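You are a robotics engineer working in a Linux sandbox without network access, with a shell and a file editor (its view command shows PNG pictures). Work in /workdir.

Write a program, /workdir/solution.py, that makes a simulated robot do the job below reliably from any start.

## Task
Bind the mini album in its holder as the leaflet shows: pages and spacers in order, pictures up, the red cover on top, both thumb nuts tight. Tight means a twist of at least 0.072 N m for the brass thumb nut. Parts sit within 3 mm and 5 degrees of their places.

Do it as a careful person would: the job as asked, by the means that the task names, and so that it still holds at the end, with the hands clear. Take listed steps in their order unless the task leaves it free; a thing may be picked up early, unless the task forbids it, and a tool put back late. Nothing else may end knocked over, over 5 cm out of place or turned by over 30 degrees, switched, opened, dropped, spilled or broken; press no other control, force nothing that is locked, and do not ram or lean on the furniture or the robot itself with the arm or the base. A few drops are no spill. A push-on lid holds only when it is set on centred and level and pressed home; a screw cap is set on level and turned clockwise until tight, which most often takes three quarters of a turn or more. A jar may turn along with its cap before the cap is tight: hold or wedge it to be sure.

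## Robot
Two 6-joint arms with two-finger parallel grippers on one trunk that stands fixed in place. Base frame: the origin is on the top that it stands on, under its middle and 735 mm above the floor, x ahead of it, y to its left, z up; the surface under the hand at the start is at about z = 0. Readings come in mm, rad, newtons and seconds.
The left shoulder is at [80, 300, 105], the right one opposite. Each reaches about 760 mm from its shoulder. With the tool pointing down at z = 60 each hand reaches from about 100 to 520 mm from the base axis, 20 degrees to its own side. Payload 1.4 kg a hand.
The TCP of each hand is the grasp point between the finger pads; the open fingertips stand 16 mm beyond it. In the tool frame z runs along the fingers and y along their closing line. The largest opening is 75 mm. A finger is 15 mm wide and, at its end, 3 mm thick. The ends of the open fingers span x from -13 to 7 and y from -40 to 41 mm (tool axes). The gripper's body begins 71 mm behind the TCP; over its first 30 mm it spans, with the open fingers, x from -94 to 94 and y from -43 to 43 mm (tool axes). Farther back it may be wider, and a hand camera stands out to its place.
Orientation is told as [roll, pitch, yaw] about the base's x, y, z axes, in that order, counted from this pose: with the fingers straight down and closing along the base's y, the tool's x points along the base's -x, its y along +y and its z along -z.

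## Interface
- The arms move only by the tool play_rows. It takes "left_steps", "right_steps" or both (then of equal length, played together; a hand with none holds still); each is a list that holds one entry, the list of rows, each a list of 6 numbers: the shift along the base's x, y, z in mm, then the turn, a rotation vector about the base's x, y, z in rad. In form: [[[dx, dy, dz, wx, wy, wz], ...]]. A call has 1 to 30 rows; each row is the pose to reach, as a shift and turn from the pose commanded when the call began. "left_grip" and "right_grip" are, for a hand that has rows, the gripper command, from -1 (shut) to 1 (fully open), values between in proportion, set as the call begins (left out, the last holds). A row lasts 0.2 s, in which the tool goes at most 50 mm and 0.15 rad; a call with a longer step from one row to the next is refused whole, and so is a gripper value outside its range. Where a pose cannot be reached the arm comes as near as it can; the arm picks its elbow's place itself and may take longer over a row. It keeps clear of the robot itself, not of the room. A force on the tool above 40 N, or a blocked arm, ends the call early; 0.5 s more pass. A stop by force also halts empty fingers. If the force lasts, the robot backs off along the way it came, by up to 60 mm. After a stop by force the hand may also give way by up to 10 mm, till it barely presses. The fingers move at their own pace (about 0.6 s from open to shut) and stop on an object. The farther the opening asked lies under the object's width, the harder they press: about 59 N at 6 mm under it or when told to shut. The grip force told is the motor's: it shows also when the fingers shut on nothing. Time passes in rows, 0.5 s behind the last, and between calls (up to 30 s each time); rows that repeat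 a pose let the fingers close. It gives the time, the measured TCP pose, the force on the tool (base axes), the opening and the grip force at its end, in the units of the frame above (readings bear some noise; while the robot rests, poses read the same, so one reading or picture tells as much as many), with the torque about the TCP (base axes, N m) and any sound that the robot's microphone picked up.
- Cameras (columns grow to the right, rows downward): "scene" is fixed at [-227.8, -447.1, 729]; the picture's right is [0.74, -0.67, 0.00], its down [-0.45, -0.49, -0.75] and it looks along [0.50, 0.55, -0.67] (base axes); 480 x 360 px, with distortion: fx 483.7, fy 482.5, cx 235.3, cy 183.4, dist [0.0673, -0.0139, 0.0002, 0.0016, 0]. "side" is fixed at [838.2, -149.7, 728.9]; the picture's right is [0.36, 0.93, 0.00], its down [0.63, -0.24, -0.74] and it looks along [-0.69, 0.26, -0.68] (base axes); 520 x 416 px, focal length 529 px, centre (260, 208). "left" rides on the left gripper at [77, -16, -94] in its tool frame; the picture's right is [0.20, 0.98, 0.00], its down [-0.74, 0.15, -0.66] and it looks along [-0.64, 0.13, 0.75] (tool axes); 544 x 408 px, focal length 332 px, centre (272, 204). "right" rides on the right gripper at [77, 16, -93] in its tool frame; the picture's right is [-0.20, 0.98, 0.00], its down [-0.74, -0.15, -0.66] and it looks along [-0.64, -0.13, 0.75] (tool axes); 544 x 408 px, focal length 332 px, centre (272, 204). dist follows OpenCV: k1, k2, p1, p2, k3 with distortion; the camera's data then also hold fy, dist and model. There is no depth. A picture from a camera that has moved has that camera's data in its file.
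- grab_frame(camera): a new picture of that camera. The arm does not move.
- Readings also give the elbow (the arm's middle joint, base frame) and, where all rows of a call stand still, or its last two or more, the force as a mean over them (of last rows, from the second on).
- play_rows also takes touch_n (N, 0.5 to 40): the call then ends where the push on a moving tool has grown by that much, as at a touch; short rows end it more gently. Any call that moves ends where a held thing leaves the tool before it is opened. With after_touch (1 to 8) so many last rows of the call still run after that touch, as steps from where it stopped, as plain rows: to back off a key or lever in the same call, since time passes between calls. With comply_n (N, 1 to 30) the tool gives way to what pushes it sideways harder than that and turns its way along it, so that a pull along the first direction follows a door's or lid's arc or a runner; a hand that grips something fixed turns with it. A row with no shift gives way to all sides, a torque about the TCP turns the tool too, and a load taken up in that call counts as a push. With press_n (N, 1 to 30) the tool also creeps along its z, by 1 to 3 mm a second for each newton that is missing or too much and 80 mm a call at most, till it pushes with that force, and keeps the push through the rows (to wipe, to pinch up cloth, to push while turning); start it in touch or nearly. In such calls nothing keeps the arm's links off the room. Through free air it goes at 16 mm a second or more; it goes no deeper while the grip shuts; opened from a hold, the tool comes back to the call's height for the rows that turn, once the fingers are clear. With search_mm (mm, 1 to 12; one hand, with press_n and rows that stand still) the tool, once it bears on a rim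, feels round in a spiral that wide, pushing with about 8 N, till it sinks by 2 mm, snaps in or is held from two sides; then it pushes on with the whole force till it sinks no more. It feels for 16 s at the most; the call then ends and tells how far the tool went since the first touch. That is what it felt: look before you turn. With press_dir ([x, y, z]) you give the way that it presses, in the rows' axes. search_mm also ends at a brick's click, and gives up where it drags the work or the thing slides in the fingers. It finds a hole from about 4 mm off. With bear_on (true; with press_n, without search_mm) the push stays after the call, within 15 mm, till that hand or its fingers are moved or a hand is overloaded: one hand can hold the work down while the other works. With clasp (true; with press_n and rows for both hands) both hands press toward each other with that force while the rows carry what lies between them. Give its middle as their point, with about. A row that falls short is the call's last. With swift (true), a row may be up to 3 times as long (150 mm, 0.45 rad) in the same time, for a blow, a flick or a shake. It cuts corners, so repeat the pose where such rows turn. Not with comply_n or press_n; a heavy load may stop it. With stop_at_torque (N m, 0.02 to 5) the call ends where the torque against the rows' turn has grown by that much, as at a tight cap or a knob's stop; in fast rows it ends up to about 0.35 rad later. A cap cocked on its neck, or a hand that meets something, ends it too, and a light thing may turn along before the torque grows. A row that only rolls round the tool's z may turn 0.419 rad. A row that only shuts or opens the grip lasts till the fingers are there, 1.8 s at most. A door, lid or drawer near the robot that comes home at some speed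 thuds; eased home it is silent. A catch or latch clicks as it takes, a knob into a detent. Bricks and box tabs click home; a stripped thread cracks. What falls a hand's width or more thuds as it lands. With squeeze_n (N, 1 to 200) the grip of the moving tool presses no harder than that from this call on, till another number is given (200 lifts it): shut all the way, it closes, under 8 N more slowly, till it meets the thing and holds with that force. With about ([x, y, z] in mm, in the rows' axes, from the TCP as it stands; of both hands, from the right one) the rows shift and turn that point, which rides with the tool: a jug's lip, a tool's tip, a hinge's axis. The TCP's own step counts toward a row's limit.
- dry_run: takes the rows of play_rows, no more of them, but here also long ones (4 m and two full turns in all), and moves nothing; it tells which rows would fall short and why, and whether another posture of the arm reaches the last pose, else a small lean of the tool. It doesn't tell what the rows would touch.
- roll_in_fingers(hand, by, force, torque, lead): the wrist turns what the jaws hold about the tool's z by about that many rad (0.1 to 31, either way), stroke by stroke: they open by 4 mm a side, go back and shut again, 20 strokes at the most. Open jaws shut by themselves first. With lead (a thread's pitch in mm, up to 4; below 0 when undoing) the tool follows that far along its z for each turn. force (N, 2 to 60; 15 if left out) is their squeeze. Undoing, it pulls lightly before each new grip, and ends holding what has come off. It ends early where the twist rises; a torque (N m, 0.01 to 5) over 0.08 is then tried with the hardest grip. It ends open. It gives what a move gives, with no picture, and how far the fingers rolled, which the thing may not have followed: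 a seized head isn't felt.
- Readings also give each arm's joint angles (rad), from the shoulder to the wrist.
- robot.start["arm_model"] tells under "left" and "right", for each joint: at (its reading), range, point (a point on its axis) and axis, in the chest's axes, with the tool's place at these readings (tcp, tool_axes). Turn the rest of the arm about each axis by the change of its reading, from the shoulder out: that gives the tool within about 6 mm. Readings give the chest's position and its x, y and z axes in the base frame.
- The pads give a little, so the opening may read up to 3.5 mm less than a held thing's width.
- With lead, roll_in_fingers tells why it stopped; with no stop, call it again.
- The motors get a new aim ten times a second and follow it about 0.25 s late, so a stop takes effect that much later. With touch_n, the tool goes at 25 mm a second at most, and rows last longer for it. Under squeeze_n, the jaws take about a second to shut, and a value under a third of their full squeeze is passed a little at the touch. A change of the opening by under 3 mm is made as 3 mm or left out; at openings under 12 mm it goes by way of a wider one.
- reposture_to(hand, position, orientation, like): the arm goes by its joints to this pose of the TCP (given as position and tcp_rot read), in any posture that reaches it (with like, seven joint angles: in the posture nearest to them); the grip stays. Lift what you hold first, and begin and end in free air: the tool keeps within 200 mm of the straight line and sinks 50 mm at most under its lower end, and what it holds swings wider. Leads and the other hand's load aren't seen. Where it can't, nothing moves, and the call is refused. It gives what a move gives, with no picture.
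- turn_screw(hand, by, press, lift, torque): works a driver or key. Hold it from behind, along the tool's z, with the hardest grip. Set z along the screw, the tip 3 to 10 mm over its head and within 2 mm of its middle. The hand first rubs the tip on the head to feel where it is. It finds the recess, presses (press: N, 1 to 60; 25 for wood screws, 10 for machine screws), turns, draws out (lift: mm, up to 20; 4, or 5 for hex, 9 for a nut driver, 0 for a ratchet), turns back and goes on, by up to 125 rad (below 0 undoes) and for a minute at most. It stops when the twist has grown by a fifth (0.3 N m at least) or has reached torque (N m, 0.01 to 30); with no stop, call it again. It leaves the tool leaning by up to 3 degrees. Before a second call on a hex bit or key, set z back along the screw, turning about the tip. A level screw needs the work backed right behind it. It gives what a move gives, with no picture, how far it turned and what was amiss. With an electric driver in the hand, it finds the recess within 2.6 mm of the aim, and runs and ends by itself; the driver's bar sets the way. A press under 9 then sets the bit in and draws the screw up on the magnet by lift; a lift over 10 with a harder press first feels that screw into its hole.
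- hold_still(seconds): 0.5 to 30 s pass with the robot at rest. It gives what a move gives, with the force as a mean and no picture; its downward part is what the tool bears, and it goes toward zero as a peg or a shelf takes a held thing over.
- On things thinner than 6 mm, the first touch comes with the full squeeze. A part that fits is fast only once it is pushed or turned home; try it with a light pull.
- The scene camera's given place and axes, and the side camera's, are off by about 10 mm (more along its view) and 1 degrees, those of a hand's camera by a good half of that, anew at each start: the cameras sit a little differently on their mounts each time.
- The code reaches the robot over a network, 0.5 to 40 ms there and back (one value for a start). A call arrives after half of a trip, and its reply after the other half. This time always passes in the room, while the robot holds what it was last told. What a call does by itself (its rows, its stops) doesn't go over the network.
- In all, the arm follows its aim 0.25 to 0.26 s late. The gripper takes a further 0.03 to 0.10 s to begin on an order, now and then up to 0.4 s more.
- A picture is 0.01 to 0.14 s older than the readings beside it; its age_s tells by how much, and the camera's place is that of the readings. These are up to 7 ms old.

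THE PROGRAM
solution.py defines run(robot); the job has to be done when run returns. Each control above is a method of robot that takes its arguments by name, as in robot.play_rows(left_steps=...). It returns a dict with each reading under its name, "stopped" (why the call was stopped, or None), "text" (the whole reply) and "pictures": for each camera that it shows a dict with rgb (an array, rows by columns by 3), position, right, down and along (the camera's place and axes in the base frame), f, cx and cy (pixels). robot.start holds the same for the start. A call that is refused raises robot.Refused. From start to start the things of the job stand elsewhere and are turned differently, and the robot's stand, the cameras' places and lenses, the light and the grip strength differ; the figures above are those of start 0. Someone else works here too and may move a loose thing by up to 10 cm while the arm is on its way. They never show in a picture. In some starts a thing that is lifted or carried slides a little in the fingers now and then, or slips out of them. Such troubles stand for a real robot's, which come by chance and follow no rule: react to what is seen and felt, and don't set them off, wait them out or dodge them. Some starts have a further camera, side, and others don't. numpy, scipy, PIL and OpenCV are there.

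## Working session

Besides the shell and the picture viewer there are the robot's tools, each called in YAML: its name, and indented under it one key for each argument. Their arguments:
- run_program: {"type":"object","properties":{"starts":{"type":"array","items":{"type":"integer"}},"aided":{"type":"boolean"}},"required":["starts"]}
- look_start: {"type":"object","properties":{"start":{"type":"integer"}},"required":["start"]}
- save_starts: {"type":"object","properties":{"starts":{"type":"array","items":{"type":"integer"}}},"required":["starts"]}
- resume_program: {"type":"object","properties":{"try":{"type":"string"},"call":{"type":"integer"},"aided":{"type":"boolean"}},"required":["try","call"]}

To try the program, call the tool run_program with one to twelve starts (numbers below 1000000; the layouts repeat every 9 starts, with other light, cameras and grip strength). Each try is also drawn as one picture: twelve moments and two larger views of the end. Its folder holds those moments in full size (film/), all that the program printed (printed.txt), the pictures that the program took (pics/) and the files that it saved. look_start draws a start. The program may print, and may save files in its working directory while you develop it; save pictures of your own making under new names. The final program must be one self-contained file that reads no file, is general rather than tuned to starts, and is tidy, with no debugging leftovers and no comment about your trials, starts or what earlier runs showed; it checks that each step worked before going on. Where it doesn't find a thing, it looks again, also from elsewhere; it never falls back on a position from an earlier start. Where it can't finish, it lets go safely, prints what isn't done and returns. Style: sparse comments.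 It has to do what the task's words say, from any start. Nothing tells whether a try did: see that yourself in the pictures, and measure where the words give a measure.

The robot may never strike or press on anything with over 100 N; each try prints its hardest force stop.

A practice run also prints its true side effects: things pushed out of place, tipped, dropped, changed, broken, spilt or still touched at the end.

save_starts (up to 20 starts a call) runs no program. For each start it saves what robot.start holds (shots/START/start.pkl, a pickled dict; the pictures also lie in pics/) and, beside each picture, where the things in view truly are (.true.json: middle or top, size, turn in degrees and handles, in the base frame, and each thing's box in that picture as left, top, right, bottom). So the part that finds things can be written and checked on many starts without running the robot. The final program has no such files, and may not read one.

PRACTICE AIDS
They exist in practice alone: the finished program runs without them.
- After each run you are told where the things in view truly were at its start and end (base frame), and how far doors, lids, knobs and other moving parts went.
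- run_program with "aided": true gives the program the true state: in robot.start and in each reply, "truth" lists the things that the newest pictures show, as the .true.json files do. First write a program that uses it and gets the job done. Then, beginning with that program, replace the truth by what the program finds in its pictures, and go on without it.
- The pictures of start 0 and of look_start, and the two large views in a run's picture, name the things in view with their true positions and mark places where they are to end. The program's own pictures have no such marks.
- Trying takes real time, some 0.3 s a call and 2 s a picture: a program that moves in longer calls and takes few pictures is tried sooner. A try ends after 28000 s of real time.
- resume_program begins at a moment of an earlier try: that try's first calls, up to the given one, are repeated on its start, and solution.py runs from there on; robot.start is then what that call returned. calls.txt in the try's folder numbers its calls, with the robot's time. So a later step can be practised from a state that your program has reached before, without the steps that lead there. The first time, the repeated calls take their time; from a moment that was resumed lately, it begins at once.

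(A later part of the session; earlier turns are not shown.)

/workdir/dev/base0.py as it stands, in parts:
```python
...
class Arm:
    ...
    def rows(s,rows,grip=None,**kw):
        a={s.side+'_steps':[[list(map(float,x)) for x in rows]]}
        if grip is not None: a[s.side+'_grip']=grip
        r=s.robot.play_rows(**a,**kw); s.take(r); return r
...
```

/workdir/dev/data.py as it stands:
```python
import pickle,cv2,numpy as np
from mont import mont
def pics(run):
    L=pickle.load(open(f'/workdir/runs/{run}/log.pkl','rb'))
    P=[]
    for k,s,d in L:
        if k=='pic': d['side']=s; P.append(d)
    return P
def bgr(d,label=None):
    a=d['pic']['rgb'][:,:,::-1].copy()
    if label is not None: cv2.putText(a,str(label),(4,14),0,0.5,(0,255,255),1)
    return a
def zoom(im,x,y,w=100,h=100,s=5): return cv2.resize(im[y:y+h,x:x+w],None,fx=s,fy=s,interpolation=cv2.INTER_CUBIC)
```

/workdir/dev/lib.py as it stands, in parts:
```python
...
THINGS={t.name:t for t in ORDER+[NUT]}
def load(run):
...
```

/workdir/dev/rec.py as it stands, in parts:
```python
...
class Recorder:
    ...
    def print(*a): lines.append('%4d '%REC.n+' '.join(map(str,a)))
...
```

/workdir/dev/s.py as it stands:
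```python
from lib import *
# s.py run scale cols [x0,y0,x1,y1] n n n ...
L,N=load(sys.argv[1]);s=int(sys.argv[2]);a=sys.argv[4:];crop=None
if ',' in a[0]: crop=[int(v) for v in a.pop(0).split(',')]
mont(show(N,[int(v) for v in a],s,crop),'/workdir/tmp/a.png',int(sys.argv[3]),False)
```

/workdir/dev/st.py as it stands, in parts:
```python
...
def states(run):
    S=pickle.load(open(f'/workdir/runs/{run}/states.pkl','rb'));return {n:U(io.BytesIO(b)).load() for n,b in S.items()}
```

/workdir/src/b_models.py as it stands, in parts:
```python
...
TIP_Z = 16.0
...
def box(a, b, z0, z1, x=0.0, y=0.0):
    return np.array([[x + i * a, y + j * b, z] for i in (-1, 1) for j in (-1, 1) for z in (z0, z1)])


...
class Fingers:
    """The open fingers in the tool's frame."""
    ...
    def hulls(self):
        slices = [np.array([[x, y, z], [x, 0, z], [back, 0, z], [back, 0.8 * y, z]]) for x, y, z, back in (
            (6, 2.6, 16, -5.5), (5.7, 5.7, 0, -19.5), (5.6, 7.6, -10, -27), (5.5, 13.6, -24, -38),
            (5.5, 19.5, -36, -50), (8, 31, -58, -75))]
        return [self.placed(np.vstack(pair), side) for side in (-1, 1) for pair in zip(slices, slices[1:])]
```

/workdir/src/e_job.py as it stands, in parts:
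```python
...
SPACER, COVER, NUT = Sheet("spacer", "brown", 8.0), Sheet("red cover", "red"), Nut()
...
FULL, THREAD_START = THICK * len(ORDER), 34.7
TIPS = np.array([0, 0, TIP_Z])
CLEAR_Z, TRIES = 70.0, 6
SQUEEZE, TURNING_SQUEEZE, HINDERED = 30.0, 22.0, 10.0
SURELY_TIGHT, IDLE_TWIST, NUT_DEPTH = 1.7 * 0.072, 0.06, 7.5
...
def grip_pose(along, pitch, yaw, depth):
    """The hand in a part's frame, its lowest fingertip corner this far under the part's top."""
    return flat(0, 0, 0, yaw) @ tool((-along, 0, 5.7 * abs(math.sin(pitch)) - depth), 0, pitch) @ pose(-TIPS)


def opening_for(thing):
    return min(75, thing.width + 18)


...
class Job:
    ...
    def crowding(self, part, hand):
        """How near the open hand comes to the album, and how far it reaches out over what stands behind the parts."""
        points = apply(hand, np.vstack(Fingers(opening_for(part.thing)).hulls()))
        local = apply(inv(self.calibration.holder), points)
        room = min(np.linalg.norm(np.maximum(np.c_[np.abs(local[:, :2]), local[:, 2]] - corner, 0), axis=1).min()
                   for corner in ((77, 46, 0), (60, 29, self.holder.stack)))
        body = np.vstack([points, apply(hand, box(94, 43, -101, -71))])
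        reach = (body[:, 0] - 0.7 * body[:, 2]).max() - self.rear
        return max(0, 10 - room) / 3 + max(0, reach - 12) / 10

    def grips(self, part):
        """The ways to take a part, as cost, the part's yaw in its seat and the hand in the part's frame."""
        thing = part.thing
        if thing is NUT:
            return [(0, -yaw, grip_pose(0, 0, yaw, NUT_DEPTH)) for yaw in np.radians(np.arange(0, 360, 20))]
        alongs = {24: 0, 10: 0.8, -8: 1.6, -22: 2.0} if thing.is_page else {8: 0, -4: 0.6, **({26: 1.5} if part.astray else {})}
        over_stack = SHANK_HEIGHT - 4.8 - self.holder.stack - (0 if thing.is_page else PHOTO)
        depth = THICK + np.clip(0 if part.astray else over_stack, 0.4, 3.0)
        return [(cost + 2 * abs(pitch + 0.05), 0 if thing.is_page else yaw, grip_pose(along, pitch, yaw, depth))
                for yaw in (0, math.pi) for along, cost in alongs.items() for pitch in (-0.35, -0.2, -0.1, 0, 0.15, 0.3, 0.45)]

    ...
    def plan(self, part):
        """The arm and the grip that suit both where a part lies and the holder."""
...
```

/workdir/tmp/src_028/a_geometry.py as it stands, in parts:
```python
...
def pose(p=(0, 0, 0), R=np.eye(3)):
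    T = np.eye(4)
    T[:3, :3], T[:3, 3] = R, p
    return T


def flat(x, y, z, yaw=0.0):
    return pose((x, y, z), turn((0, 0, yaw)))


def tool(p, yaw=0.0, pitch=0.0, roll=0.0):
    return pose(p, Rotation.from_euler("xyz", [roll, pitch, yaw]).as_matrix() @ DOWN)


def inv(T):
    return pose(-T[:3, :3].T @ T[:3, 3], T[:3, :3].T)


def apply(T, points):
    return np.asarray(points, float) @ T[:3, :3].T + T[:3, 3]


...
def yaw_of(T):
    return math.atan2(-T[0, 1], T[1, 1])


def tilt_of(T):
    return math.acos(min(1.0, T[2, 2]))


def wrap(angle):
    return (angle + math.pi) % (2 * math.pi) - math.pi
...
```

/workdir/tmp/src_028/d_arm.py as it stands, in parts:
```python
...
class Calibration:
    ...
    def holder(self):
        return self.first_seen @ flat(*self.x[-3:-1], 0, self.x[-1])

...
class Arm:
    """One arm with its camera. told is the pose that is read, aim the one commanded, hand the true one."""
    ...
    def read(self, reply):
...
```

run_program:
  starts: [118,124,131,135]

```text
start 118: the program ran to its end; ended at 1179 s after 824 calls; force stops 0; side effects: none; picture: runs/031_start118/film.png
truly, at the start (base frame, mm): blue album page middle [219.0, -160.0, 12.0], turned -85.0 degrees; chipboard spacer middle [322.0, 212.0, 11.0], turned 0.0 degrees; yellow album page middle [236.0, 379.0, 12.0], turned -107.0 degrees; chipboard spacer middle [344.0, -111.0, 11.0], turned 23.0 degrees; pink album page middle [211.0, -73.0, 12.0], turned -85.0 degrees; chipboard spacer middle [368.0, 212.0, 11.0], turned 0.0 degrees; green album page middle [186.0, 210.0, 12.0], turned -107.0 degrees; chipboard spacer middle [386.0, -93.0, 11.0], turned 23.0 degrees; white title page middle [211.0, 294.0, 11.0], turned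 -107.0 degrees; album front cover middle [227.0, -248.0, 11.0], turned -85.0 degrees; brass thumb nut middle [357.0, 114.0, 6.0], turned -93.0 degrees; brass thumb nut middle [361.0, 21.0, 6.0], turned -88.0 degrees; album leaflet middle [521.0, 230.0, 133.0], turned -86.0 degrees; spacer rest middle [345.0, 212.0, 5.0], turned 0.0 degrees; letter t type block middle [549.0, -223.0, 12.0], turned 3.0 degrees; wood furniture strip middle [492.0, -155.0, 6.0], turned 90.0 degrees
truly, at the end (base frame, mm): blue album page middle [242.0, 85.0, 20.0], turned -91.0 degrees; chipboard spacer middle [242.0, 106.0, 39.0], turned 89.0 degrees; yellow album page middle [241.0, 85.0, 26.0], turned -91.0 degrees; chipboard spacer middle [242.0, 106.0, 21.0], turned -91.0 degrees; pink album page middle [241.0, 85.0, 32.0], turned -91.0 degrees; chipboard spacer middle [241.0, 106.0, 33.0], turned 89.0 degrees; green album page middle [241.0, 85.0, 38.0], turned -91.0 degrees; chipboard spacer middle [242.0, 106.0, 27.0], turned -91.0 degrees; white title page middle [241.0, 85.0, 42.0], turned -91.0 degrees; album front cover middle [241.0, 85.0, 45.0], turned -91.0 degrees; brass thumb nut middle [282.0, 106.0, 52.0], turned 134.0 degrees; brass thumb nut middle [202.0, 106.0, 52.0], turned 130.0 degrees; page rest middle [211.0, 294.0, 5.0], turned -107.0 degrees; spacer rest middle [345.0, 212.0, 5.0], turned 0.0 degrees; page rest middle [219.0, -160.0, 5.0], turned -85.0 degrees; album leaflet middle [521.0, 230.0, 133.0], turned -86.0 degrees
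0 0
 822 A thumb nut is down and was twisted with about 0.16 N m.
 824 The album is bound and both thumb nuts are tight. 
cpu 93

start 124: the program ran to its end; ended at 1192 s after 790 calls; force stops 0; side effects: none; picture: runs/031_start124/film.png
truly, at the start (base frame, mm): blue album page middle [181.0, -117.0, 12.0], turned -80.0 degrees; chipboard spacer middle [377.0, 278.0, 11.0], turned 17.0 degrees; yellow album page middle [269.0, 387.0, 12.0], turned -91.0 degrees; chipboard spacer middle [415.0, -65.0, 11.0], turned 2.0 degrees; pink album page middle [165.0, -31.0, 12.0], turned -80.0 degrees; chipboard spacer middle [421.0, 291.0, 11.0], turned 17.0 degrees; green album page middle [267.0, 211.0, 12.0], turned -91.0 degrees; chipboard spacer middle [461.0, -64.0, 11.0], turned 2.0 degrees; white title page middle [268.0, 299.0, 11.0], turned -91.0 degrees; album front cover middle [197.0, -204.0, 11.0], turned -80.0 degrees; brass thumb nut middle [410.0, 105.0, 6.0], turned -75.0 degrees; brass thumb nut middle [321.0, -7.0, 6.0], turned -122.0 degrees; spacer rest middle [399.0, 284.0, 5.0], turned 17.0 degrees; album leaflet middle [568.0, 317.0, 133.0], turned -91.0 degrees; page rest middle [268.0, 299.0, 5.0], turned -91.0 degrees; wood furniture strip middle [542.0, -155.0, 6.0], turned 90.0 degrees
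truly, at the end (base frame, mm): blue album page middle [291.0, 85.0, 20.0], turned -91.0 degrees; chipboard spacer middle [291.0, 106.0, 21.0], turned 90.0 degrees; yellow album page middle [292.0, 85.0, 26.0], turned -91.0 degrees; chipboard spacer middle [292.0, 106.0, 39.0], turned -90.0 degrees; pink album page middle [291.0, 85.0, 32.0], turned -91.0 degrees; chipboard spacer middle [292.0, 106.0, 27.0], turned 89.0 degrees; green album page middle [291.0, 85.0, 38.0], turned -90.0 degrees; chipboard spacer middle [292.0, 106.0, 33.0], turned -91.0 degrees; white title page middle [291.0, 85.0, 42.0], turned -91.0 degrees; album front cover middle [291.0, 85.0, 45.0], turned -91.0 degrees; brass thumb nut middle [332.0, 106.0, 52.0], turned 169.0 degrees; brass thumb nut middle [252.0, 106.0, 52.0], turned 159.0 degrees; page rest middle [268.0, 299.0, 5.0], turned -91.0 degrees; spacer rest middle [399.0, 285.0, 5.0], turned 17.0 degrees; album leaflet middle [568.0, 317.0, 133.0], turned -91.0 degrees; album back cover middle [292.0, 85.0, 35.0], turned -90.0 degrees
0 0
 788 A thumb nut is down and was twisted with about 0.16 N m.
 790 The album is bound and both thumb nuts are tight. 
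cpu 113

start 131: the program ran to its end; ended at 1177 s after 765 calls; force stops 0; side effects: none; picture: runs/031_start131/film.png
truly, at the start (base frame, mm): blue album page middle [170.0, -140.0, 12.0], turned -83.0 degrees; chipboard spacer middle [324.0, 231.0, 11.0], turned -1.0 degrees; yellow album page middle [235.0, 403.0, 12.0], turned -95.0 degrees; chipboard spacer middle [322.0, -117.0, 11.0], turned 25.0 degrees; pink album page middle [159.0, -53.0, 12.0], turned -83.0 degrees; chipboard spacer middle [370.0, 230.0, 11.0], turned -1.0 degrees; green album page middle [219.0, 228.0, 12.0], turned -95.0 degrees; chipboard spacer middle [364.0, -97.0, 11.0], turned 25.0 degrees; white title page middle [227.0, 315.0, 11.0], turned -95.0 degrees; album front cover middle [181.0, -228.0, 11.0], turned -83.0 degrees; brass thumb nut middle [382.0, 125.0, 6.0], turned -65.0 degrees; brass thumb nut middle [358.0, 60.0, 6.0], turned -64.0 degrees; spacer rest middle [347.0, 231.0, 5.0], turned -1.0 degrees; album leaflet middle [524.0, 231.0, 133.0], turned -95.0 degrees; letter t type block middle [549.0, -223.0, 12.0], turned 3.0 degrees; page rest middle [227.0, 315.0, 5.0], turned -95.0 degrees
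truly, at the end (base frame, mm): blue album page middle [242.0, 85.0, 20.0], turned -91.0 degrees; chipboard spacer middle [243.0, 105.0, 27.0], turned 89.0 degrees; yellow album page middle [242.0, 85.0, 26.0], turned -91.0 degrees; chipboard spacer middle [242.0, 106.0, 33.0], turned -91.0 degrees; pink album page middle [242.0, 85.0, 32.0], turned -91.0 degrees; chipboard spacer middle [243.0, 106.0, 21.0], turned 89.0 degrees; green album page middle [242.0, 84.0, 38.0], turned -91.0 degrees; chipboard spacer middle [242.0, 106.0, 39.0], turned -91.0 degrees; white title page middle [242.0, 85.0, 42.0], turned -91.0 degrees; album front cover middle [242.0, 85.0, 45.0], turned -91.0 degrees; brass thumb nut middle [202.0, 106.0, 52.0], turned -110.0 degrees; brass thumb nut middle [282.0, 106.0, 52.0], turned -158.0 degrees; page rest middle [227.0, 315.0, 5.0], turned -95.0 degrees; spacer rest middle [347.0, 231.0, 5.0], turned -1.0 degrees; album leaflet middle [530.0, 232.0, 133.0], turned -94.0 degrees; spacer rest middle [343.0, -107.0, 5.0], turned 25.0 degrees
0 0
 763 A thumb nut is down and was twisted with about 0.20 N m.
 765 The album is bound and both thumb nuts are tight. 
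cpu 99

start 135: the program ran to its end; ended at 1149 s after 767 calls; force stops 0; side effects: none; picture: runs/031_start135/film.png
truly, at the start (base frame, mm): blue album page middle [227.0, -127.0, 12.0], turned -79.0 degrees; chipboard spacer middle [344.0, 234.0, 11.0], turned -1.0 degrees; yellow album page middle [203.0, 377.0, 12.0], turned -85.0 degrees; chipboard spacer middle [346.0, -73.0, 11.0], turned 4.0 degrees; pink album page middle [210.0, -41.0, 12.0], turned -79.0 degrees; chipboard spacer middle [390.0, 233.0, 11.0], turned -1.0 degrees; green album page middle [218.0, 202.0, 12.0], turned -85.0 degrees; chipboard spacer middle [392.0, -70.0, 11.0], turned 4.0 degrees; white title page middle [210.0, 289.0, 11.0], turned -85.0 degrees; album front cover middle [244.0, -214.0, 11.0], turned -79.0 degrees; brass thumb nut middle [369.0, 99.0, 6.0], turned -97.0 degrees; brass thumb nut middle [396.0, 29.0, 6.0], turned -103.0 degrees; spacer rest middle [367.0, 233.0, 5.0], turned -1.0 degrees; album leaflet middle [538.0, 226.0, 133.0], turned -92.0 degrees; letter t type block middle [549.0, -223.0, 12.0], turned 3.0 degrees; wood furniture strip middle [492.0, -155.0, 6.0], turned 90.0 degrees
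truly, at the end (base frame, mm): blue album page middle [242.0, 85.0, 20.0], turned -91.0 degrees; chipboard spacer middle [242.0, 106.0, 21.0], turned 89.0 degrees; yellow album page middle [242.0, 85.0, 26.0], turned -91.0 degrees; chipboard spacer middle [241.0, 105.0, 39.0], turned -90.0 degrees; pink album page middle [242.0, 84.0, 32.0], turned -91.0 degrees; chipboard spacer middle [242.0, 105.0, 33.0], turned 89.0 degrees; green album page middle [242.0, 84.0, 38.0], turned -91.0 degrees; chipboard spacer middle [242.0, 106.0, 27.0], turned -91.0 degrees; white title page middle [241.0, 85.0, 42.0], turned -91.0 degrees; album front cover middle [241.0, 85.0, 45.0], turned -91.0 degrees; brass thumb nut middle [202.0, 106.0, 52.0], turned -145.0 degrees; brass thumb nut middle [282.0, 106.0, 52.0], turned -98.0 degrees; page rest middle [210.0, 289.0, 5.0], turned -85.0 degrees; spacer rest middle [367.0, 234.0, 5.0], turned -1.0 degrees; page rest middle [227.0, -127.0, 5.0], turned -79.0 degrees; album leaflet middle [538.0, 226.0, 133.0], turned -92.0 degrees
0 0
 765 A thumb nut is down and was twisted with about 0.15 N m.
 767 The album is bound and both thumb nuts are tight. 
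cpu 97
```

```bash
cd /workdir; for r in runs/031*; do echo $r; grep 'pitch\|through\|Setback\|shifted' $r/out.txt | awk '/pitch/{n=$1; w=$2" "($3=="page"||$3=="cover"||$3=="nut"?$4:$3)} /through/{printf "%s:%d(%s,%s) ", w,$1-n,$3,$4} /Setback/{printf "T "} /shifted/{printf "S "}'; echo; grep 'twisted\|Setback\|shifted' $r/out.txt; done; cd dev; python3 - <<'E'
from lib import *
L,N=load('030_start122');n=0;last=None
for e in L[1:]:
    if e[0]=='note': continue
    n+=1
    r=e[2]
    if isinstance(r,dict) and r.get('truth'):
        for t in r['truth']:
            if 'leaflet' in t['name'] and 'album' in t['name']:
                k=(t['centre'],t['yaw'])
                if k!=last: print(n,k)
                last=k;seen=n
for r in ('030_start122','031_start131'):
    L,N=load(r);n=0;rows=[]
    for e in L[1:]:
        if e[0]=='note': continue
        n+=1
        if e[0]=='play_rows' and isinstance(e[2],dict):
            side='left' if 'left_steps' in e[1] else 'right';d=e[2]
            ro,pi,ya=d[side+'_tcp_rot'];T=tool(d[side+'_position'],ya,pi,ro)
            body=apply(T,np.vstack([box(94,43,-101,-71),[[77,0,-94]]]));f=apply(T,np.vstack(Fingers(d[side+'_finger_gap']).hulls()))
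            P=np.vstack([body,f]);i=(P[:,0]-0.7*P[:,2]).argmax()
            rows.append(((P[i,0]-0.7*P[i,2]),n,side,P[i].round(),np.round(d[side+'_position']),round(ya,2),d[side+'_ft_force']))
    print(r)
    for x in sorted(rows,key=lambda x:-x[0])[:8]: print('  ',round(x[0]),*x[1:])
E
```

```text
runs/031_start118
blue right:45(0,0) spacer right:43(0,0) yellow left:30(0,0) spacer right:64(0,3) pink left:31(0,0) spacer left:36(0,0) green left:34(0,0) spacer left:31(0,0) title left:31(0,1) red right:44(0,1) thumb left:24(0,0) thumb left:24(0,0) 
 700 A thumb nut is down and was twisted with about 0.15 N m.
 822 A thumb nut is down and was twisted with about 0.16 N m.
runs/031_start124
blue left:27(0,0) spacer left:31(0,0) yellow left:31(0,0) spacer left:26(0,0) pink left:30(0,0) spacer right:47(0,0) green left:25(0,0) spacer right:68(0,3) title left:25(0,0) red right:38(0,0) thumb left:29(0,0) thumb left:26(0,0) 
 659 A thumb nut is down and was twisted with about 0.16 N m.
 788 A thumb nut is down and was twisted with about 0.16 N m.
runs/031_start131
blue right:29(0,0) spacer left:29(0,0) yellow left:27(0,0) spacer left:24(0,0) pink left:24(0,0) spacer right:56(0,0) S green left:30(0,0) spacer right:39(0,0) title left:25(0,0) red right:35(0,0) T thumb left:26(0,0) T thumb left:30(0,0) 
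 334 The green page has shifted in the fingers.
 481 Setback: the thumb nut is not where it was.
 611 A thumb nut is down and was twisted with about 0.15 N m.
 638 Setback: the fingers do not get round the thumb nut.
 763 A thumb nut is down and was twisted with about 0.20 N m.
runs/031_start135
blue right:36(0,0) spacer left:28(0,0) yellow left:30(0,0) spacer right:54(0,0) pink left:29(0,0) spacer left:29(0,0) green left:31(0,0) spacer right:39(0,0) title left:26(0,0) red right:81(0,3) thumb left:23(0,0) thumb left:19(0,0) 
 661 A thumb nut is down and was twisted with about 0.13 N m.
 765 A thumb nut is down and was twisted with about 0.15 N m.
1 ([524.0, 231.0, 133.0], -95.0)
1025 ([527.0, 231.0, 133.0], -94.0)
030_start122
   399 1197 left [401.  67.   3.] [380.  68.  19.] -1.34 [-0.5, 1.6, 0.5]
   399 1170 left [400. 124.   2.] [379. 125.  18.] -1.34 [-1.1, 0.6, 2.7]
   398 1196 left [400.  65.   2.] [379.  66.  18.] -1.34 [0.5, 0.7, 1.3]
   397 1202 left [399.  65.   2.] [378.  66.  19.] -1.34 [-1.4, 1.5, 0.4]
   397 1199 left [399.  66.   3.] [378.  67.  19.] -1.34 [-1.5, 1.6, 0.4]
   397 1201 left [399.  64.   4.] [379.  65.  20.] -1.34 [-2.9, 1.8, 0.4]
   397 1200 left [400.  65.   5.] [379.  66.  21.] -1.34 [-3.5, 3.1, -0.3]
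   395 1023 left [457.  39.  89.] [357.  60.  17.] -0.64 [-1.8, 2.0, 1.2]
031_start131
   400 663 left [461.  38.  86.] [358.  58.  18.] -0.63 [-2.6, 1.5, 1.3]
   398 656 left [460.  40.  89.] [358.  60.  20.] -0.63 [-1.0, 0.6, 3.3]
   398 659 left [460.  39.  89.] [357.  59.  20.] -0.63 [-2.2, 2.2, 2.6]
   398 657 left [460.  39.  89.] [357.  59.  20.] -0.63 [-2.4, 0.2, 3.0]
   398 658 left [460.  39.  89.] [357.  59.  20.] -0.63 [-1.8, 1.1, 3.5]
   398 660 left [460.  39.  89.] [357.  59.  20.] -0.63 [-4.4, 2.0, 2.9]
   397 661 left [460.  39.  89.] [357.  59.  20.] -0.63 [-3.0, 2.3, 2.3]
   396 635 left [459.  40.  89.] [354.  60.  23.] -0.63 [-4.4, 2.2, 2.2]
```

```bash
cd /workdir/dev; cat > r33.py <<'E'
from lib import *
import json
def leaflet(layout):
    for f in glob.glob(f'/workdir/shots/{layout}/pics/*.true.json'):
        for t in json.load(open(f)):
            if t['name']=='album leaflet': return t
def clearance(T,gap,t):
    P=apply(T,np.vstack([box(94,43,-101,-71),np.vstack(Fingers(gap).hulls())]))
    l=apply(inv(flat(*t['centre'][:2],0,math.radians(t['yaw']))),P)
    d=-96.5+0.505*l[:,2]-l[:,1]
    return np.where(np.abs(l[:,0])<215,d,np.hypot(np.maximum(d,0),np.abs(l[:,0])-210)).min()
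if __name__=='__main__':
  for r in sys.argv[1:]:
    L,N=load(r);n=0;rows=[];t=leaflet(int(r.split('start')[1])%9)
    for e in L[1:]:
        if e[0]=='note': continue
        n+=1
        if e[0]=='play_rows' and isinstance(e[2],dict):
            side='left' if 'left_steps' in e[1] else 'right';d=e[2]
            ro,pi,ya=d[side+'_tcp_rot'];T=tool(d[side+'_position'],ya,pi,ro)
            rows.append((round(clearance(T,d[side+'_finger_gap'],t)),n,side[0],np.round(d[side+'_position']).astype(int).tolist(),round(ya,2)))
    out=[]
    for x in sorted(rows):
        if all(abs(x[1]-y[1])>40 for y in out): out.append(x)
    print(r,'L%d'%(int(r.split('start')[1])%9),*out[:3])
E
python3 r33.py 025_start101 025_start102 027_start103 027_start105 028_start107 028_start108 031_start118 031_start124 031_start131 031_start135; sed -n '/^ 47[0-9] thumb/,/^ 53/p' ../runs/031_start131/out.txt | cut -c1-160 | head -30; python3 s.py 031_start131 1 3 481 334
```

```text
 477 thumb nut left [371.5 111.5  10.9] [ 0.   0.  -7.5] pitch -0.0 cost 1.65 crowding 0.0
 481 Setback: the thumb nut is not where it was.
 481    checkpoint
 487    view left [332.4 113.8] -1.5 142 [('thu', 13, 0.67)] ['thu']
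 491    view left [303.6 224.7] -1.2 103 [('thu', 13, 0.67), ('thu', 38, 0.98), ('thu', 12, 0.65)] ['thu']
 495    view left [303.6 224.7] -2.1 78 [('thu', 13, 0.67), ('thu', 12, 0.65)] []
 497 thumb nut left [293.2 169.7  10.5] [ 0.   0.  -7.5] pitch -0.0 cost 1.61 crowding 0.0
 505    grasp error [-0.   1.1  0.8 -1.3 -0.2  4. ]
 511    posts 1.0 0.43 [0.1 0.1 0.2]
 514    at [ 0.5 -1.1 45.4] [0.3 1.2 0.7] 
 514      excess [1.6 0.  0.1 0. ] [0 0]
 520    at [ 0.4 -0.6 45.1] [-0.3  0.2 -0.9] 
 520      excess [0.4 0.  0.1 0. ] [0 0]
 523    at [-0.9  0.2 35.5] [-1.5  1.5  1.1] 40.0
 523   through 0 0
 524    turned 34.7 0.07 15.9
 527    nut 0.97 expected 34.5 [-0.5  0.1 -0. ] [-1.1 -0.7 -0.4]
 530    turned 34.5 0.06 16.2Traceback (most recent call last):
  File "/workdir/dev/r33.py", line 14, in <module>
    L,N=load(r);n=0;rows=[];t=leaflet(int(r.split('start')[1])%9)
                              ~~~~~~~^^^^^^^^^^^^^^^^^^^^^^^^^^^^
  File "/workdir/dev/r33.py", line 6, in leaflet
    if t['name']=='album leaflet': return t
       ~^^^^^^^^
TypeError: string indices must be integers, not 'str'
```

```bash
cd /workdir/dev; sed -i "s/        for t in json.load(open(f)):/        d=json.load(open(f))\n        for t in (d if isinstance(d,list) else d['things']):/" r33.py; python3 r33.py 025_start101 025_start102 027_start103 027_start105 028_start107 028_start108 031_start118 031_start124 031_start131 031_start135; grep -h 'crowding' ../runs/031*/out.txt ../runs/02[578]*/out.txt | grep -v 'crowding 0.0$' | cut -c1-140
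```

```text
025_start101 L2 (-8, 1023, 'l', [355, 119, 21], 0.38) (27, 682, 'l', [373, 244, 22], -1.38) (63, 882, 'l', [314, 38, 21], -2.07)
025_start102 L3 (20, 789, 'l', [400, 75, 18], 0.7) (22, 677, 'l', [435, 150, 18], -1.76) (27, 144, 'l', [430, 256, 22], -1.44)
027_start103 L4 (28, 393, 'l', [361, 226, 22], 1.17) (70, 154, 'l', [317, 244, 22], 1.17) (85, 563, 'l', [332, 0, 21], -2.08)
027_start105 L6 (-10, 534, 'l', [367, 52, 15], -2.42) (-10, 674, 'l', [389, 110, 17], -2.08) (49, 148, 'l', [356, 271, 22], -1.27)
028_start107 L8 (6, 730, 'l', [386, 54, 19], 1.08) (48, 254, 'l', [363, 293, 20], -1.51) (91, 167, 'r', [377, -88, 26], 1.14)
028_start108 L0 (16, 659, 'l', [366, 94, 18], -0.56) (17, 537, 'l', [391, 26, 21], -1.96) (39, 138, 'l', [386, 242, 23], -1.52)
031_start118 L1 (15, 708, 'l', [360, 121, 19], 0.03) (26, 592, 'l', [365, 30, 17], 1.07) (38, 348, 'l', [369, 227, 19], -1.56)
031_start124 L7 (12, 668, 'l', [410, 102, 17], -0.04) (31, 236, 'l', [424, 300, 22], -1.32) (76, 161, 'l', [378, 285, 22], -1.32)
031_start131 L5 (-7, 663, 'l', [358, 58, 18], -0.63) (0, 621, 'l', [356, 58, 26], -0.62) (3, 480, 'l', [377, 125, 38], -0.98)
031_start135 L0 (15, 672, 'l', [392, 25, 21], -1.97) (16, 562, 'l', [367, 95, 19], -0.57) (39, 317, 'l', [386, 241, 21], -1.52)
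 783 thumb nut left [406.8  78.2  11. ] [ 0.   0.  -7.5] pitch -0.0 cost 3.47 crowding 0.4
```

```bash
cd /workdir; python3 - <<'E'
p='src/e_job.py';t=open(p).read()
def rep(a,b):
    global t
    assert t.count(a)==1,(t.count(a),a); t=t.replace(a,b)
rep('''        """How near the open hand comes to the album, and how far it reaches out over what stands behind the parts."""''',
'''        """How near the open hand comes to the album, and to the leaflet that leans back behind the parts."""''')
rep('''        body = np.vstack([points, apply(hand, box(94, 43, -101, -71))])
        reach = (body[:, 0] - 0.7 * body[:, 2]).max() - self.rear
        return max(0, 10 - room) / 3 + max(0, reach - 12) / 10
''','''        body = np.vstack([points, apply(hand, GRIPPER_BODY)])
        reach = (body[:, 0] - 0.5 * body[:, 2]).max() - self.rear
        return max(0, 10 - room) / 3 + max(0, reach + 10) ** 2 / 400
''')
rep("TIPS = np.array([0, 0, TIP_Z])\n","TIPS, GRIPPER_BODY = np.array([0, 0, TIP_Z]), box(102, 43, -101, -71, x=8)\n")
open(p,'w').write(t)
p='src/a_geometry.py';t=open(p).read()
rep('''def tilt_of(T):
    return math.acos(min(1.0, T[2, 2]))


''','')
open(p,'w').write(t)
E
echo "def tilt_of(T): return math.acos(min(1.0,T[2,2]))" >> dev/lib.py
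cd dev; cat > r34.py <<'E'
from lib import *
import io,r33
class U(pickle.Unpickler):
    def persistent_load(s,p): return None if p[0]=='robot' else globals()[p[1]] if p[0]=='cls' else THINGS[p[1]]
Arm.is_free=lambda s,*g:True; Job.take_turn=lambda s,a:None
import builtins
for r in sys.argv[1:]:
    S=pickle.load(open(f'/workdir/runs/{r}/states.pkl','rb'));job,_=U(io.BytesIO(S[min(S)])).load();job.trouble_spots=[]
    lay=int(r.split('start')[1])%9;t=r33.leaflet(lay);off=np.array([292 if lay in(3,7) else 242,85])-job.calibration.holder[:2,3];out=[]
    for p in job.parts:
        if not p.sure or p.thing.is_page: continue
        job.holder.stack=30 if p.thing is NUT else 9; job.todo=[NUT,NUT]
        print=lambda *a:None
        arm,g=job.plan(p);h=pose(np.r_[off,0])@p.T@g
        out.append('%s %s (%.0f,%.0f) yaw %.1f p %.2f cl %.0f cr %.1f'%(p.thing.name[:2],arm.side[0],*h[:2,3],yaw_of(h),-math.asin(g[0,2]),r33.clearance(h,opening_for(p.thing),t),job.crowding(p,p.T@g)))
    builtins.print('L%d rear %.0f'%(lay,job.rear+off[0]),' | '.join(sorted(out,reverse=True)))
E
python3 r34.py 031_start135 031_start118 025_start101 025_start102 027_start103 031_start131 027_start105 031_start124 028_start107
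```

```text
thumb nut left [383.51  11.25  11.1 ] [ 0.   0.  -7.5] pitch -0.0 cost 3.69 crowding 0.39
thumb nut left [361.59  82.66  10.93] [ 0.   0.  -7.5] pitch -0.0 cost 1.69 crowding 0.0
spacer right [378.1  -85.07  12.17] [-8.    0.   -5.43] pitch -0.1 cost 3.16 crowding 0.04
spacer right [333.38 -79.37  11.87] [-8.    0.   -5.43] pitch -0.1 cost 3.11 crowding 0.0
spacer left [342.48 221.74  11.95] [ 8. -0. -6.] pitch -0.0 cost 2.01 crowding 0.0
spacer left [388.88 218.57  11.51] [-8.    0.   -5.43] pitch -0.1 cost 2.6 crowding 0.51
L0 rear 410 th l (393,18) yaw -1.7 p -0.00 cl 21 cr 0.4 | th l (371,90) yaw -1.4 p -0.00 cl 46 cr 0.0 | sp r (388,-88) yaw 1.6 p -0.10 cl 59 cr 0.0 | sp r (343,-82) yaw 1.6 p -0.10 cl 99 cr 0.0 | sp l (398,216) yaw 1.5 p -0.10 cl 26 cr 0.5 | sp l (353,237) yaw -1.6 p -0.00 cl 72 cr 0.0
thumb nut left [370.79  16.2   10.98] [ 0.   0.  -7.5] pitch -0.0 cost 2.8 crowding 0.0
thumb nut left [369.51 108.72  10.97] [ 0.   0.  -7.5] pitch -0.0 cost 1.75 crowding 0.0
spacer right [393.58 -97.41  12.29] [ 8.   -0.   -4.87] pitch 0.2 cost 3.68 crowding 0.0
spacer right [ 349.23 -114.05   11.94] [-8.    0.   -4.87] pitch -0.2 cost 3.46 crowding 0.0
spacer left [380.07 208.66  12.93] [ 8.   -0.   -5.43] pitch 0.1 cost 2.06 crowding 0.0
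spacer left [333.65 210.12  12.63] [ 8. -0. -6.] pitch -0.0 cost 2.06 crowding 0.0
L1 rear 415 th l (363,18) yaw 1.0 p -0.00 cl 34 cr 0.0 | th l (361,111) yaw -1.4 p -0.00 cl 52 cr 0.0 | sp r (381,-85) yaw -1.2 p -0.20 cl 89 cr 0.0 | sp r (345,-123) yaw 1.9 p -0.20 cl 142 cr 0.0 | sp l (372,220) yaw -1.6 p -0.10 cl 36 cr 0.0 | sp l (326,220) yaw -1.6 p -0.00 cl 82 cr 0.0Traceback (most recent call last):
  File "/workdir/dev/r34.py", line 14, in <module>
    arm,g=job.plan(p);h=pose(np.r_[off,0])@p.T@g
          ~~~~~~~~^^^
  File "/workdir/src/e_job.py", line 294, in plan
    if self.can_reach(arm, part.T @ grip):
       ~~~~~~~~~~~~~~^^^^^^^^^^^^^^^^^^^^
  File "/workdir/src/e_job.py", line 274, in can_reach
    nearer, above = pose(np.r_[self.leeway * inward / norm(inward), 0]), with_tips_at(hand, CLEAR_Z)
                               ^^^^^^^^^^^
AttributeError: 'Job' object has no attribute 'leeway'
```

```bash
cd /workdir/dev; sed -i 's/job.trouble_spots=\[\]/job.trouble_spots=[];job.leeway=8/; s/^import builtins/import builtins\nglobals()["print"]=lambda *a:None\nJob.plan.__globals__["print"]=lambda *a:None/' r34.py; python3 r34.py 025_start101 025_start102 027_start103 031_start131 027_start105 031_start124 028_start107 | grep '^L'; grep -h 'spacer .*crowding' ../runs/031_start135/out.txt ../runs/031_start118/out.txt | cut -c1-120
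```

```text
L2 rear 393 th l (348,99) yaw -0.0 p -0.00 cl 20 cr 0.5 | th l (294,11) yaw -2.1 p -0.00 cl 84 cr 0.2 | sp r (333,-115) yaw 1.1 p -0.10 cl 67 cr 0.0 | sp r (292,-93) yaw 1.1 p -0.10 cl 95 cr 0.0 | sp l (375,227) yaw -1.4 p -0.10 cl 34 cr 0.2 | sp l (329,221) yaw -1.4 p -0.10 cl 79 cr 0.0
L3 rear 456 th l (433,153) yaw -1.7 p -0.00 cl 24 cr 0.1 | th l (399,76) yaw 0.7 p -0.00 cl 26 cr 0.1 | sp l (427,259) yaw -1.4 p -0.10 cl 32 cr 0.0 | sp l (412,-30) yaw -1.0 p -0.35 cl 54 cr 0.0 | sp l (380,253) yaw -1.4 p -0.10 cl 77 cr 0.0 | sp l (372,-53) yaw -1.0 p -0.35 cl 99 cr 0.0
L4 rear 452 th l (334,-7) yaw 0.7 p -0.00 cl 97 cr 0.0 | th l (255,-16) yaw -1.0 p -0.00 cl 199 cr 0.0 | sp r (391,-84) yaw 1.8 p -0.20 cl 142 cr 0.0 | sp l (426,-45) yaw -1.3 p -0.35 cl 52 cr 0.0 | sp l (363,232) yaw 1.1 p -0.00 cl 29 cr 0.0 | sp l (320,250) yaw 1.2 p -0.00 cl 73 cr 0.0
L5 rear 392 th l (383,118) yaw -1.4 p -0.00 cl 12 cr 1.0 | th l (359,58) yaw -1.4 p -0.00 cl 34 cr 0.0 | sp r (355,-94) yaw -1.2 p -0.10 cl 95 cr 0.0 | sp r (317,-126) yaw 2.0 p -0.10 cl 143 cr 0.0 | sp l (376,214) yaw 1.5 p -0.10 cl 35 cr 0.2 | sp l (331,235) yaw -1.7 p -0.00 cl 80 cr 0.0
L6 rear 402 th l (390,101) yaw 1.4 p -0.00 cl 12 cr 0.7 | th l (362,36) yaw 1.0 p -0.00 cl 19 cr 0.2 | sp r (377,-118) yaw 1.3 p -0.35 cl 87 cr 0.0 | sp r (326,-102) yaw 1.3 p -0.35 cl 112 cr 0.0 | sp l (359,270) yaw -1.3 p -0.10 cl 55 cr 0.0 | sp l (315,256) yaw -1.3 p -0.00 cl 90 cr 0.0
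L7 rear 468 th l (412,104) yaw 0.0 p -0.00 cl 9 cr 0.0 | th l (321,-7) yaw 0.0 p -0.00 cl 122 cr 0.0 | sp r (460,-80) yaw 1.6 p -0.20 cl 111 cr 0.7 | sp r (414,-80) yaw 1.6 p -0.20 cl 128 cr 0.0 | sp l (419,301) yaw -1.3 p -0.10 cl 37 cr 0.0 | sp l (371,284) yaw -1.3 p -0.10 cl 84 cr 0.0
L8 rear 414 th l (390,50) yaw -1.7 p -0.00 cl 27 cr 0.1 | th l (264,156) yaw 1.0 p -0.00 cl 128 cr 0.0 | sp r (373,-92) yaw 1.1 p -0.10 cl 96 cr 0.0 | sp r (333,-70) yaw 1.1 p -0.10 cl 101 cr 0.0 | sp l (371,291) yaw -1.6 p -0.00 cl 41 cr 0.0 | sp l (325,289) yaw -1.5 p -0.00 cl 88 cr 0.0
 140 spacer left [342.5 221.7  12. ] [ 8. -0. -6.] pitch -0.0 cost 2.01 crowding 0.0
 216 spacer right [378.1 -85.1  12.2] [-8.   0.  -5.4] pitch -0.1 cost 3.12 crowding 0.0
 312 spacer left [388.9 218.6  11.5] [ 8. -0. -6.] pitch -0.0 cost 2.01 crowding 0.0
 385 spacer right [333.4 -79.4  11.9] [-8.   0.  -4.4] pitch -0.1 cost 3.12 crowding 0.0
 148 spacer right [ 349.2 -114.1   11.9] [-8.   0.  -4.9] pitch -0.2 cost 3.46 crowding 0.0
 235 spacer right [393.6 -97.4  12.3] [-8.   0.  -4.9] pitch -0.2 cost 3.6 crowding 0.0
 343 spacer left [380.1 208.7  12.9] [ 8. -0. -6.] pitch -0.0 cost 2.07 crowding 0.0
 428 spacer left [333.6 210.1  12.6] [ 8. -0. -5.] pitch -0.0 cost 2.06 crowding 0.0
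```

```bash
cd /workdir; python3 - <<'E'
p='src/e_job.py';t=open(p).read()
def rep(a,b):
    global t
    assert t.count(a)==1,(t.count(a),a); t=t.replace(a,b)
rep("max(0, reach + 10) ** 2 / 400","max(0, reach - 12) / 10")
rep('''            return [(0, -yaw, grip_pose(0, 0, yaw, NUT_DEPTH)) for yaw in np.radians(np.arange(0, 360, 20))]
''','''            # Held crosswise, the gripper's long body keeps off the leaflet.
            return [(1.5 * math.cos(yaw_of(part.T) + yaw) ** 2, -yaw, grip_pose(0, 0, yaw, NUT_DEPTH))
                    for yaw in np.radians(np.arange(0, 360, 15))]
''')
open(p,'w').write(t)
E
cd dev; python3 r34.py 031_start135 031_start118 025_start101 025_start102 027_start103 031_start131 027_start105 031_start124 028_start107 | grep '^L'
```

```text
L0 rear 410 th l (393,18) yaw -1.8 p -0.00 cl 21 cr 0.0 | th l (371,90) yaw -1.6 p -0.00 cl 47 cr 0.0 | sp r (388,-88) yaw 1.6 p -0.10 cl 59 cr 0.0 | sp r (343,-82) yaw 1.6 p -0.10 cl 99 cr 0.0 | sp l (399,233) yaw -1.6 p -0.00 cl 26 cr 0.0 | sp l (353,237) yaw -1.6 p -0.00 cl 72 cr 0.0
L1 rear 415 th l (363,18) yaw 1.0 p -0.00 cl 34 cr 0.0 | th l (361,111) yaw -1.6 p -0.00 cl 52 cr 0.0 | sp r (381,-85) yaw -1.2 p -0.20 cl 89 cr 0.0 | sp r (345,-123) yaw 1.9 p -0.20 cl 142 cr 0.0 | sp l (372,220) yaw -1.6 p -0.10 cl 36 cr 0.0 | sp l (326,220) yaw -1.6 p -0.00 cl 82 cr 0.0
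L2 rear 393 th l (348,99) yaw 0.5 p -0.00 cl 14 cr 0.1 | th l (294,11) yaw -1.8 p -0.00 cl 100 cr 0.0 | sp r (333,-115) yaw 1.1 p -0.10 cl 67 cr 0.0 | sp r (292,-93) yaw 1.1 p -0.10 cl 95 cr 0.0 | sp l (375,227) yaw -1.4 p -0.10 cl 34 cr 0.0 | sp l (329,221) yaw -1.4 p -0.10 cl 79 cr 0.0
L3 rear 456 th l (433,153) yaw 1.6 p -0.00 cl 25 cr 0.0 | th l (399,76) yaw 0.8 p -0.00 cl 28 cr 0.3 | sp l (427,259) yaw -1.4 p -0.10 cl 32 cr 0.0 | sp l (412,-30) yaw -1.0 p -0.35 cl 54 cr 0.0 | sp l (380,253) yaw -1.4 p -0.10 cl 77 cr 0.0 | sp l (372,-53) yaw -1.0 p -0.35 cl 99 cr 0.0
L4 rear 452 th l (334,-7) yaw 1.0 p -0.00 cl 91 cr 0.0 | th l (255,-16) yaw -1.6 p -0.00 cl 174 cr 0.0 | sp r (391,-84) yaw 1.8 p -0.20 cl 142 cr 0.0 | sp l (426,-45) yaw -1.3 p -0.35 cl 52 cr 0.0 | sp l (363,232) yaw 1.1 p -0.00 cl 29 cr 0.0 | sp l (320,250) yaw 1.2 p -0.00 cl 73 cr 0.0
L5 rear 392 th l (383,118) yaw -1.6 p -0.00 cl 15 cr 0.0 | th l (359,58) yaw -1.6 p -0.00 cl 34 cr 0.0 | sp r (362,-112) yaw 2.0 p -0.10 cl 98 cr 0.0 | sp r (317,-126) yaw 2.0 p -0.10 cl 143 cr 0.0 | sp l (377,231) yaw -1.7 p -0.00 cl 35 cr 0.0 | sp l (331,235) yaw -1.7 p -0.00 cl 80 cr 0.0
L6 rear 402 th l (390,101) yaw 1.3 p -0.00 cl 11 cr 0.0 | th l (362,36) yaw 1.3 p -0.00 cl 34 cr 0.0 | sp r (377,-118) yaw 1.3 p -0.35 cl 87 cr 0.0 | sp r (326,-102) yaw 1.3 p -0.35 cl 112 cr 0.0 | sp l (359,270) yaw -1.3 p -0.10 cl 55 cr 0.0 | sp l (315,256) yaw -1.3 p -0.00 cl 90 cr 0.0
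L7 rear 468 th l (412,104) yaw -1.6 p -0.00 cl 38 cr 0.0 | th l (321,-7) yaw -1.6 p -0.00 cl 150 cr 0.0 | sp r (460,-80) yaw 1.6 p -0.20 cl 111 cr 0.0 | sp r (414,-80) yaw 1.6 p -0.20 cl 128 cr 0.0 | sp l (419,301) yaw -1.3 p -0.10 cl 37 cr 0.0 | sp l (371,284) yaw -1.3 p -0.10 cl 84 cr 0.0
L8 rear 414 th l (390,50) yaw 1.3 p -0.00 cl 24 cr 0.0 | th l (264,156) yaw 1.3 p -0.00 cl 145 cr 0.0 | sp r (373,-92) yaw 1.1 p -0.10 cl 96 cr 0.0 | sp r (333,-70) yaw 1.1 p -0.10 cl 101 cr 0.0 | sp l (371,291) yaw -1.6 p -0.00 cl 41 cr 0.0 | sp l (325,289) yaw -1.5 p -0.00 cl 88 cr 0.0
```

```bash
cd /workdir && ls && wc -l src/*.py
```

```text
dev
pics
runs
shots
solution.py
src
start0
tmp
  120 src/a_geometry.py
  163 src/b_models.py
  158 src/c_vision.py
  276 src/d_arm.py
  695 src/e_job.py
 1412 total
```

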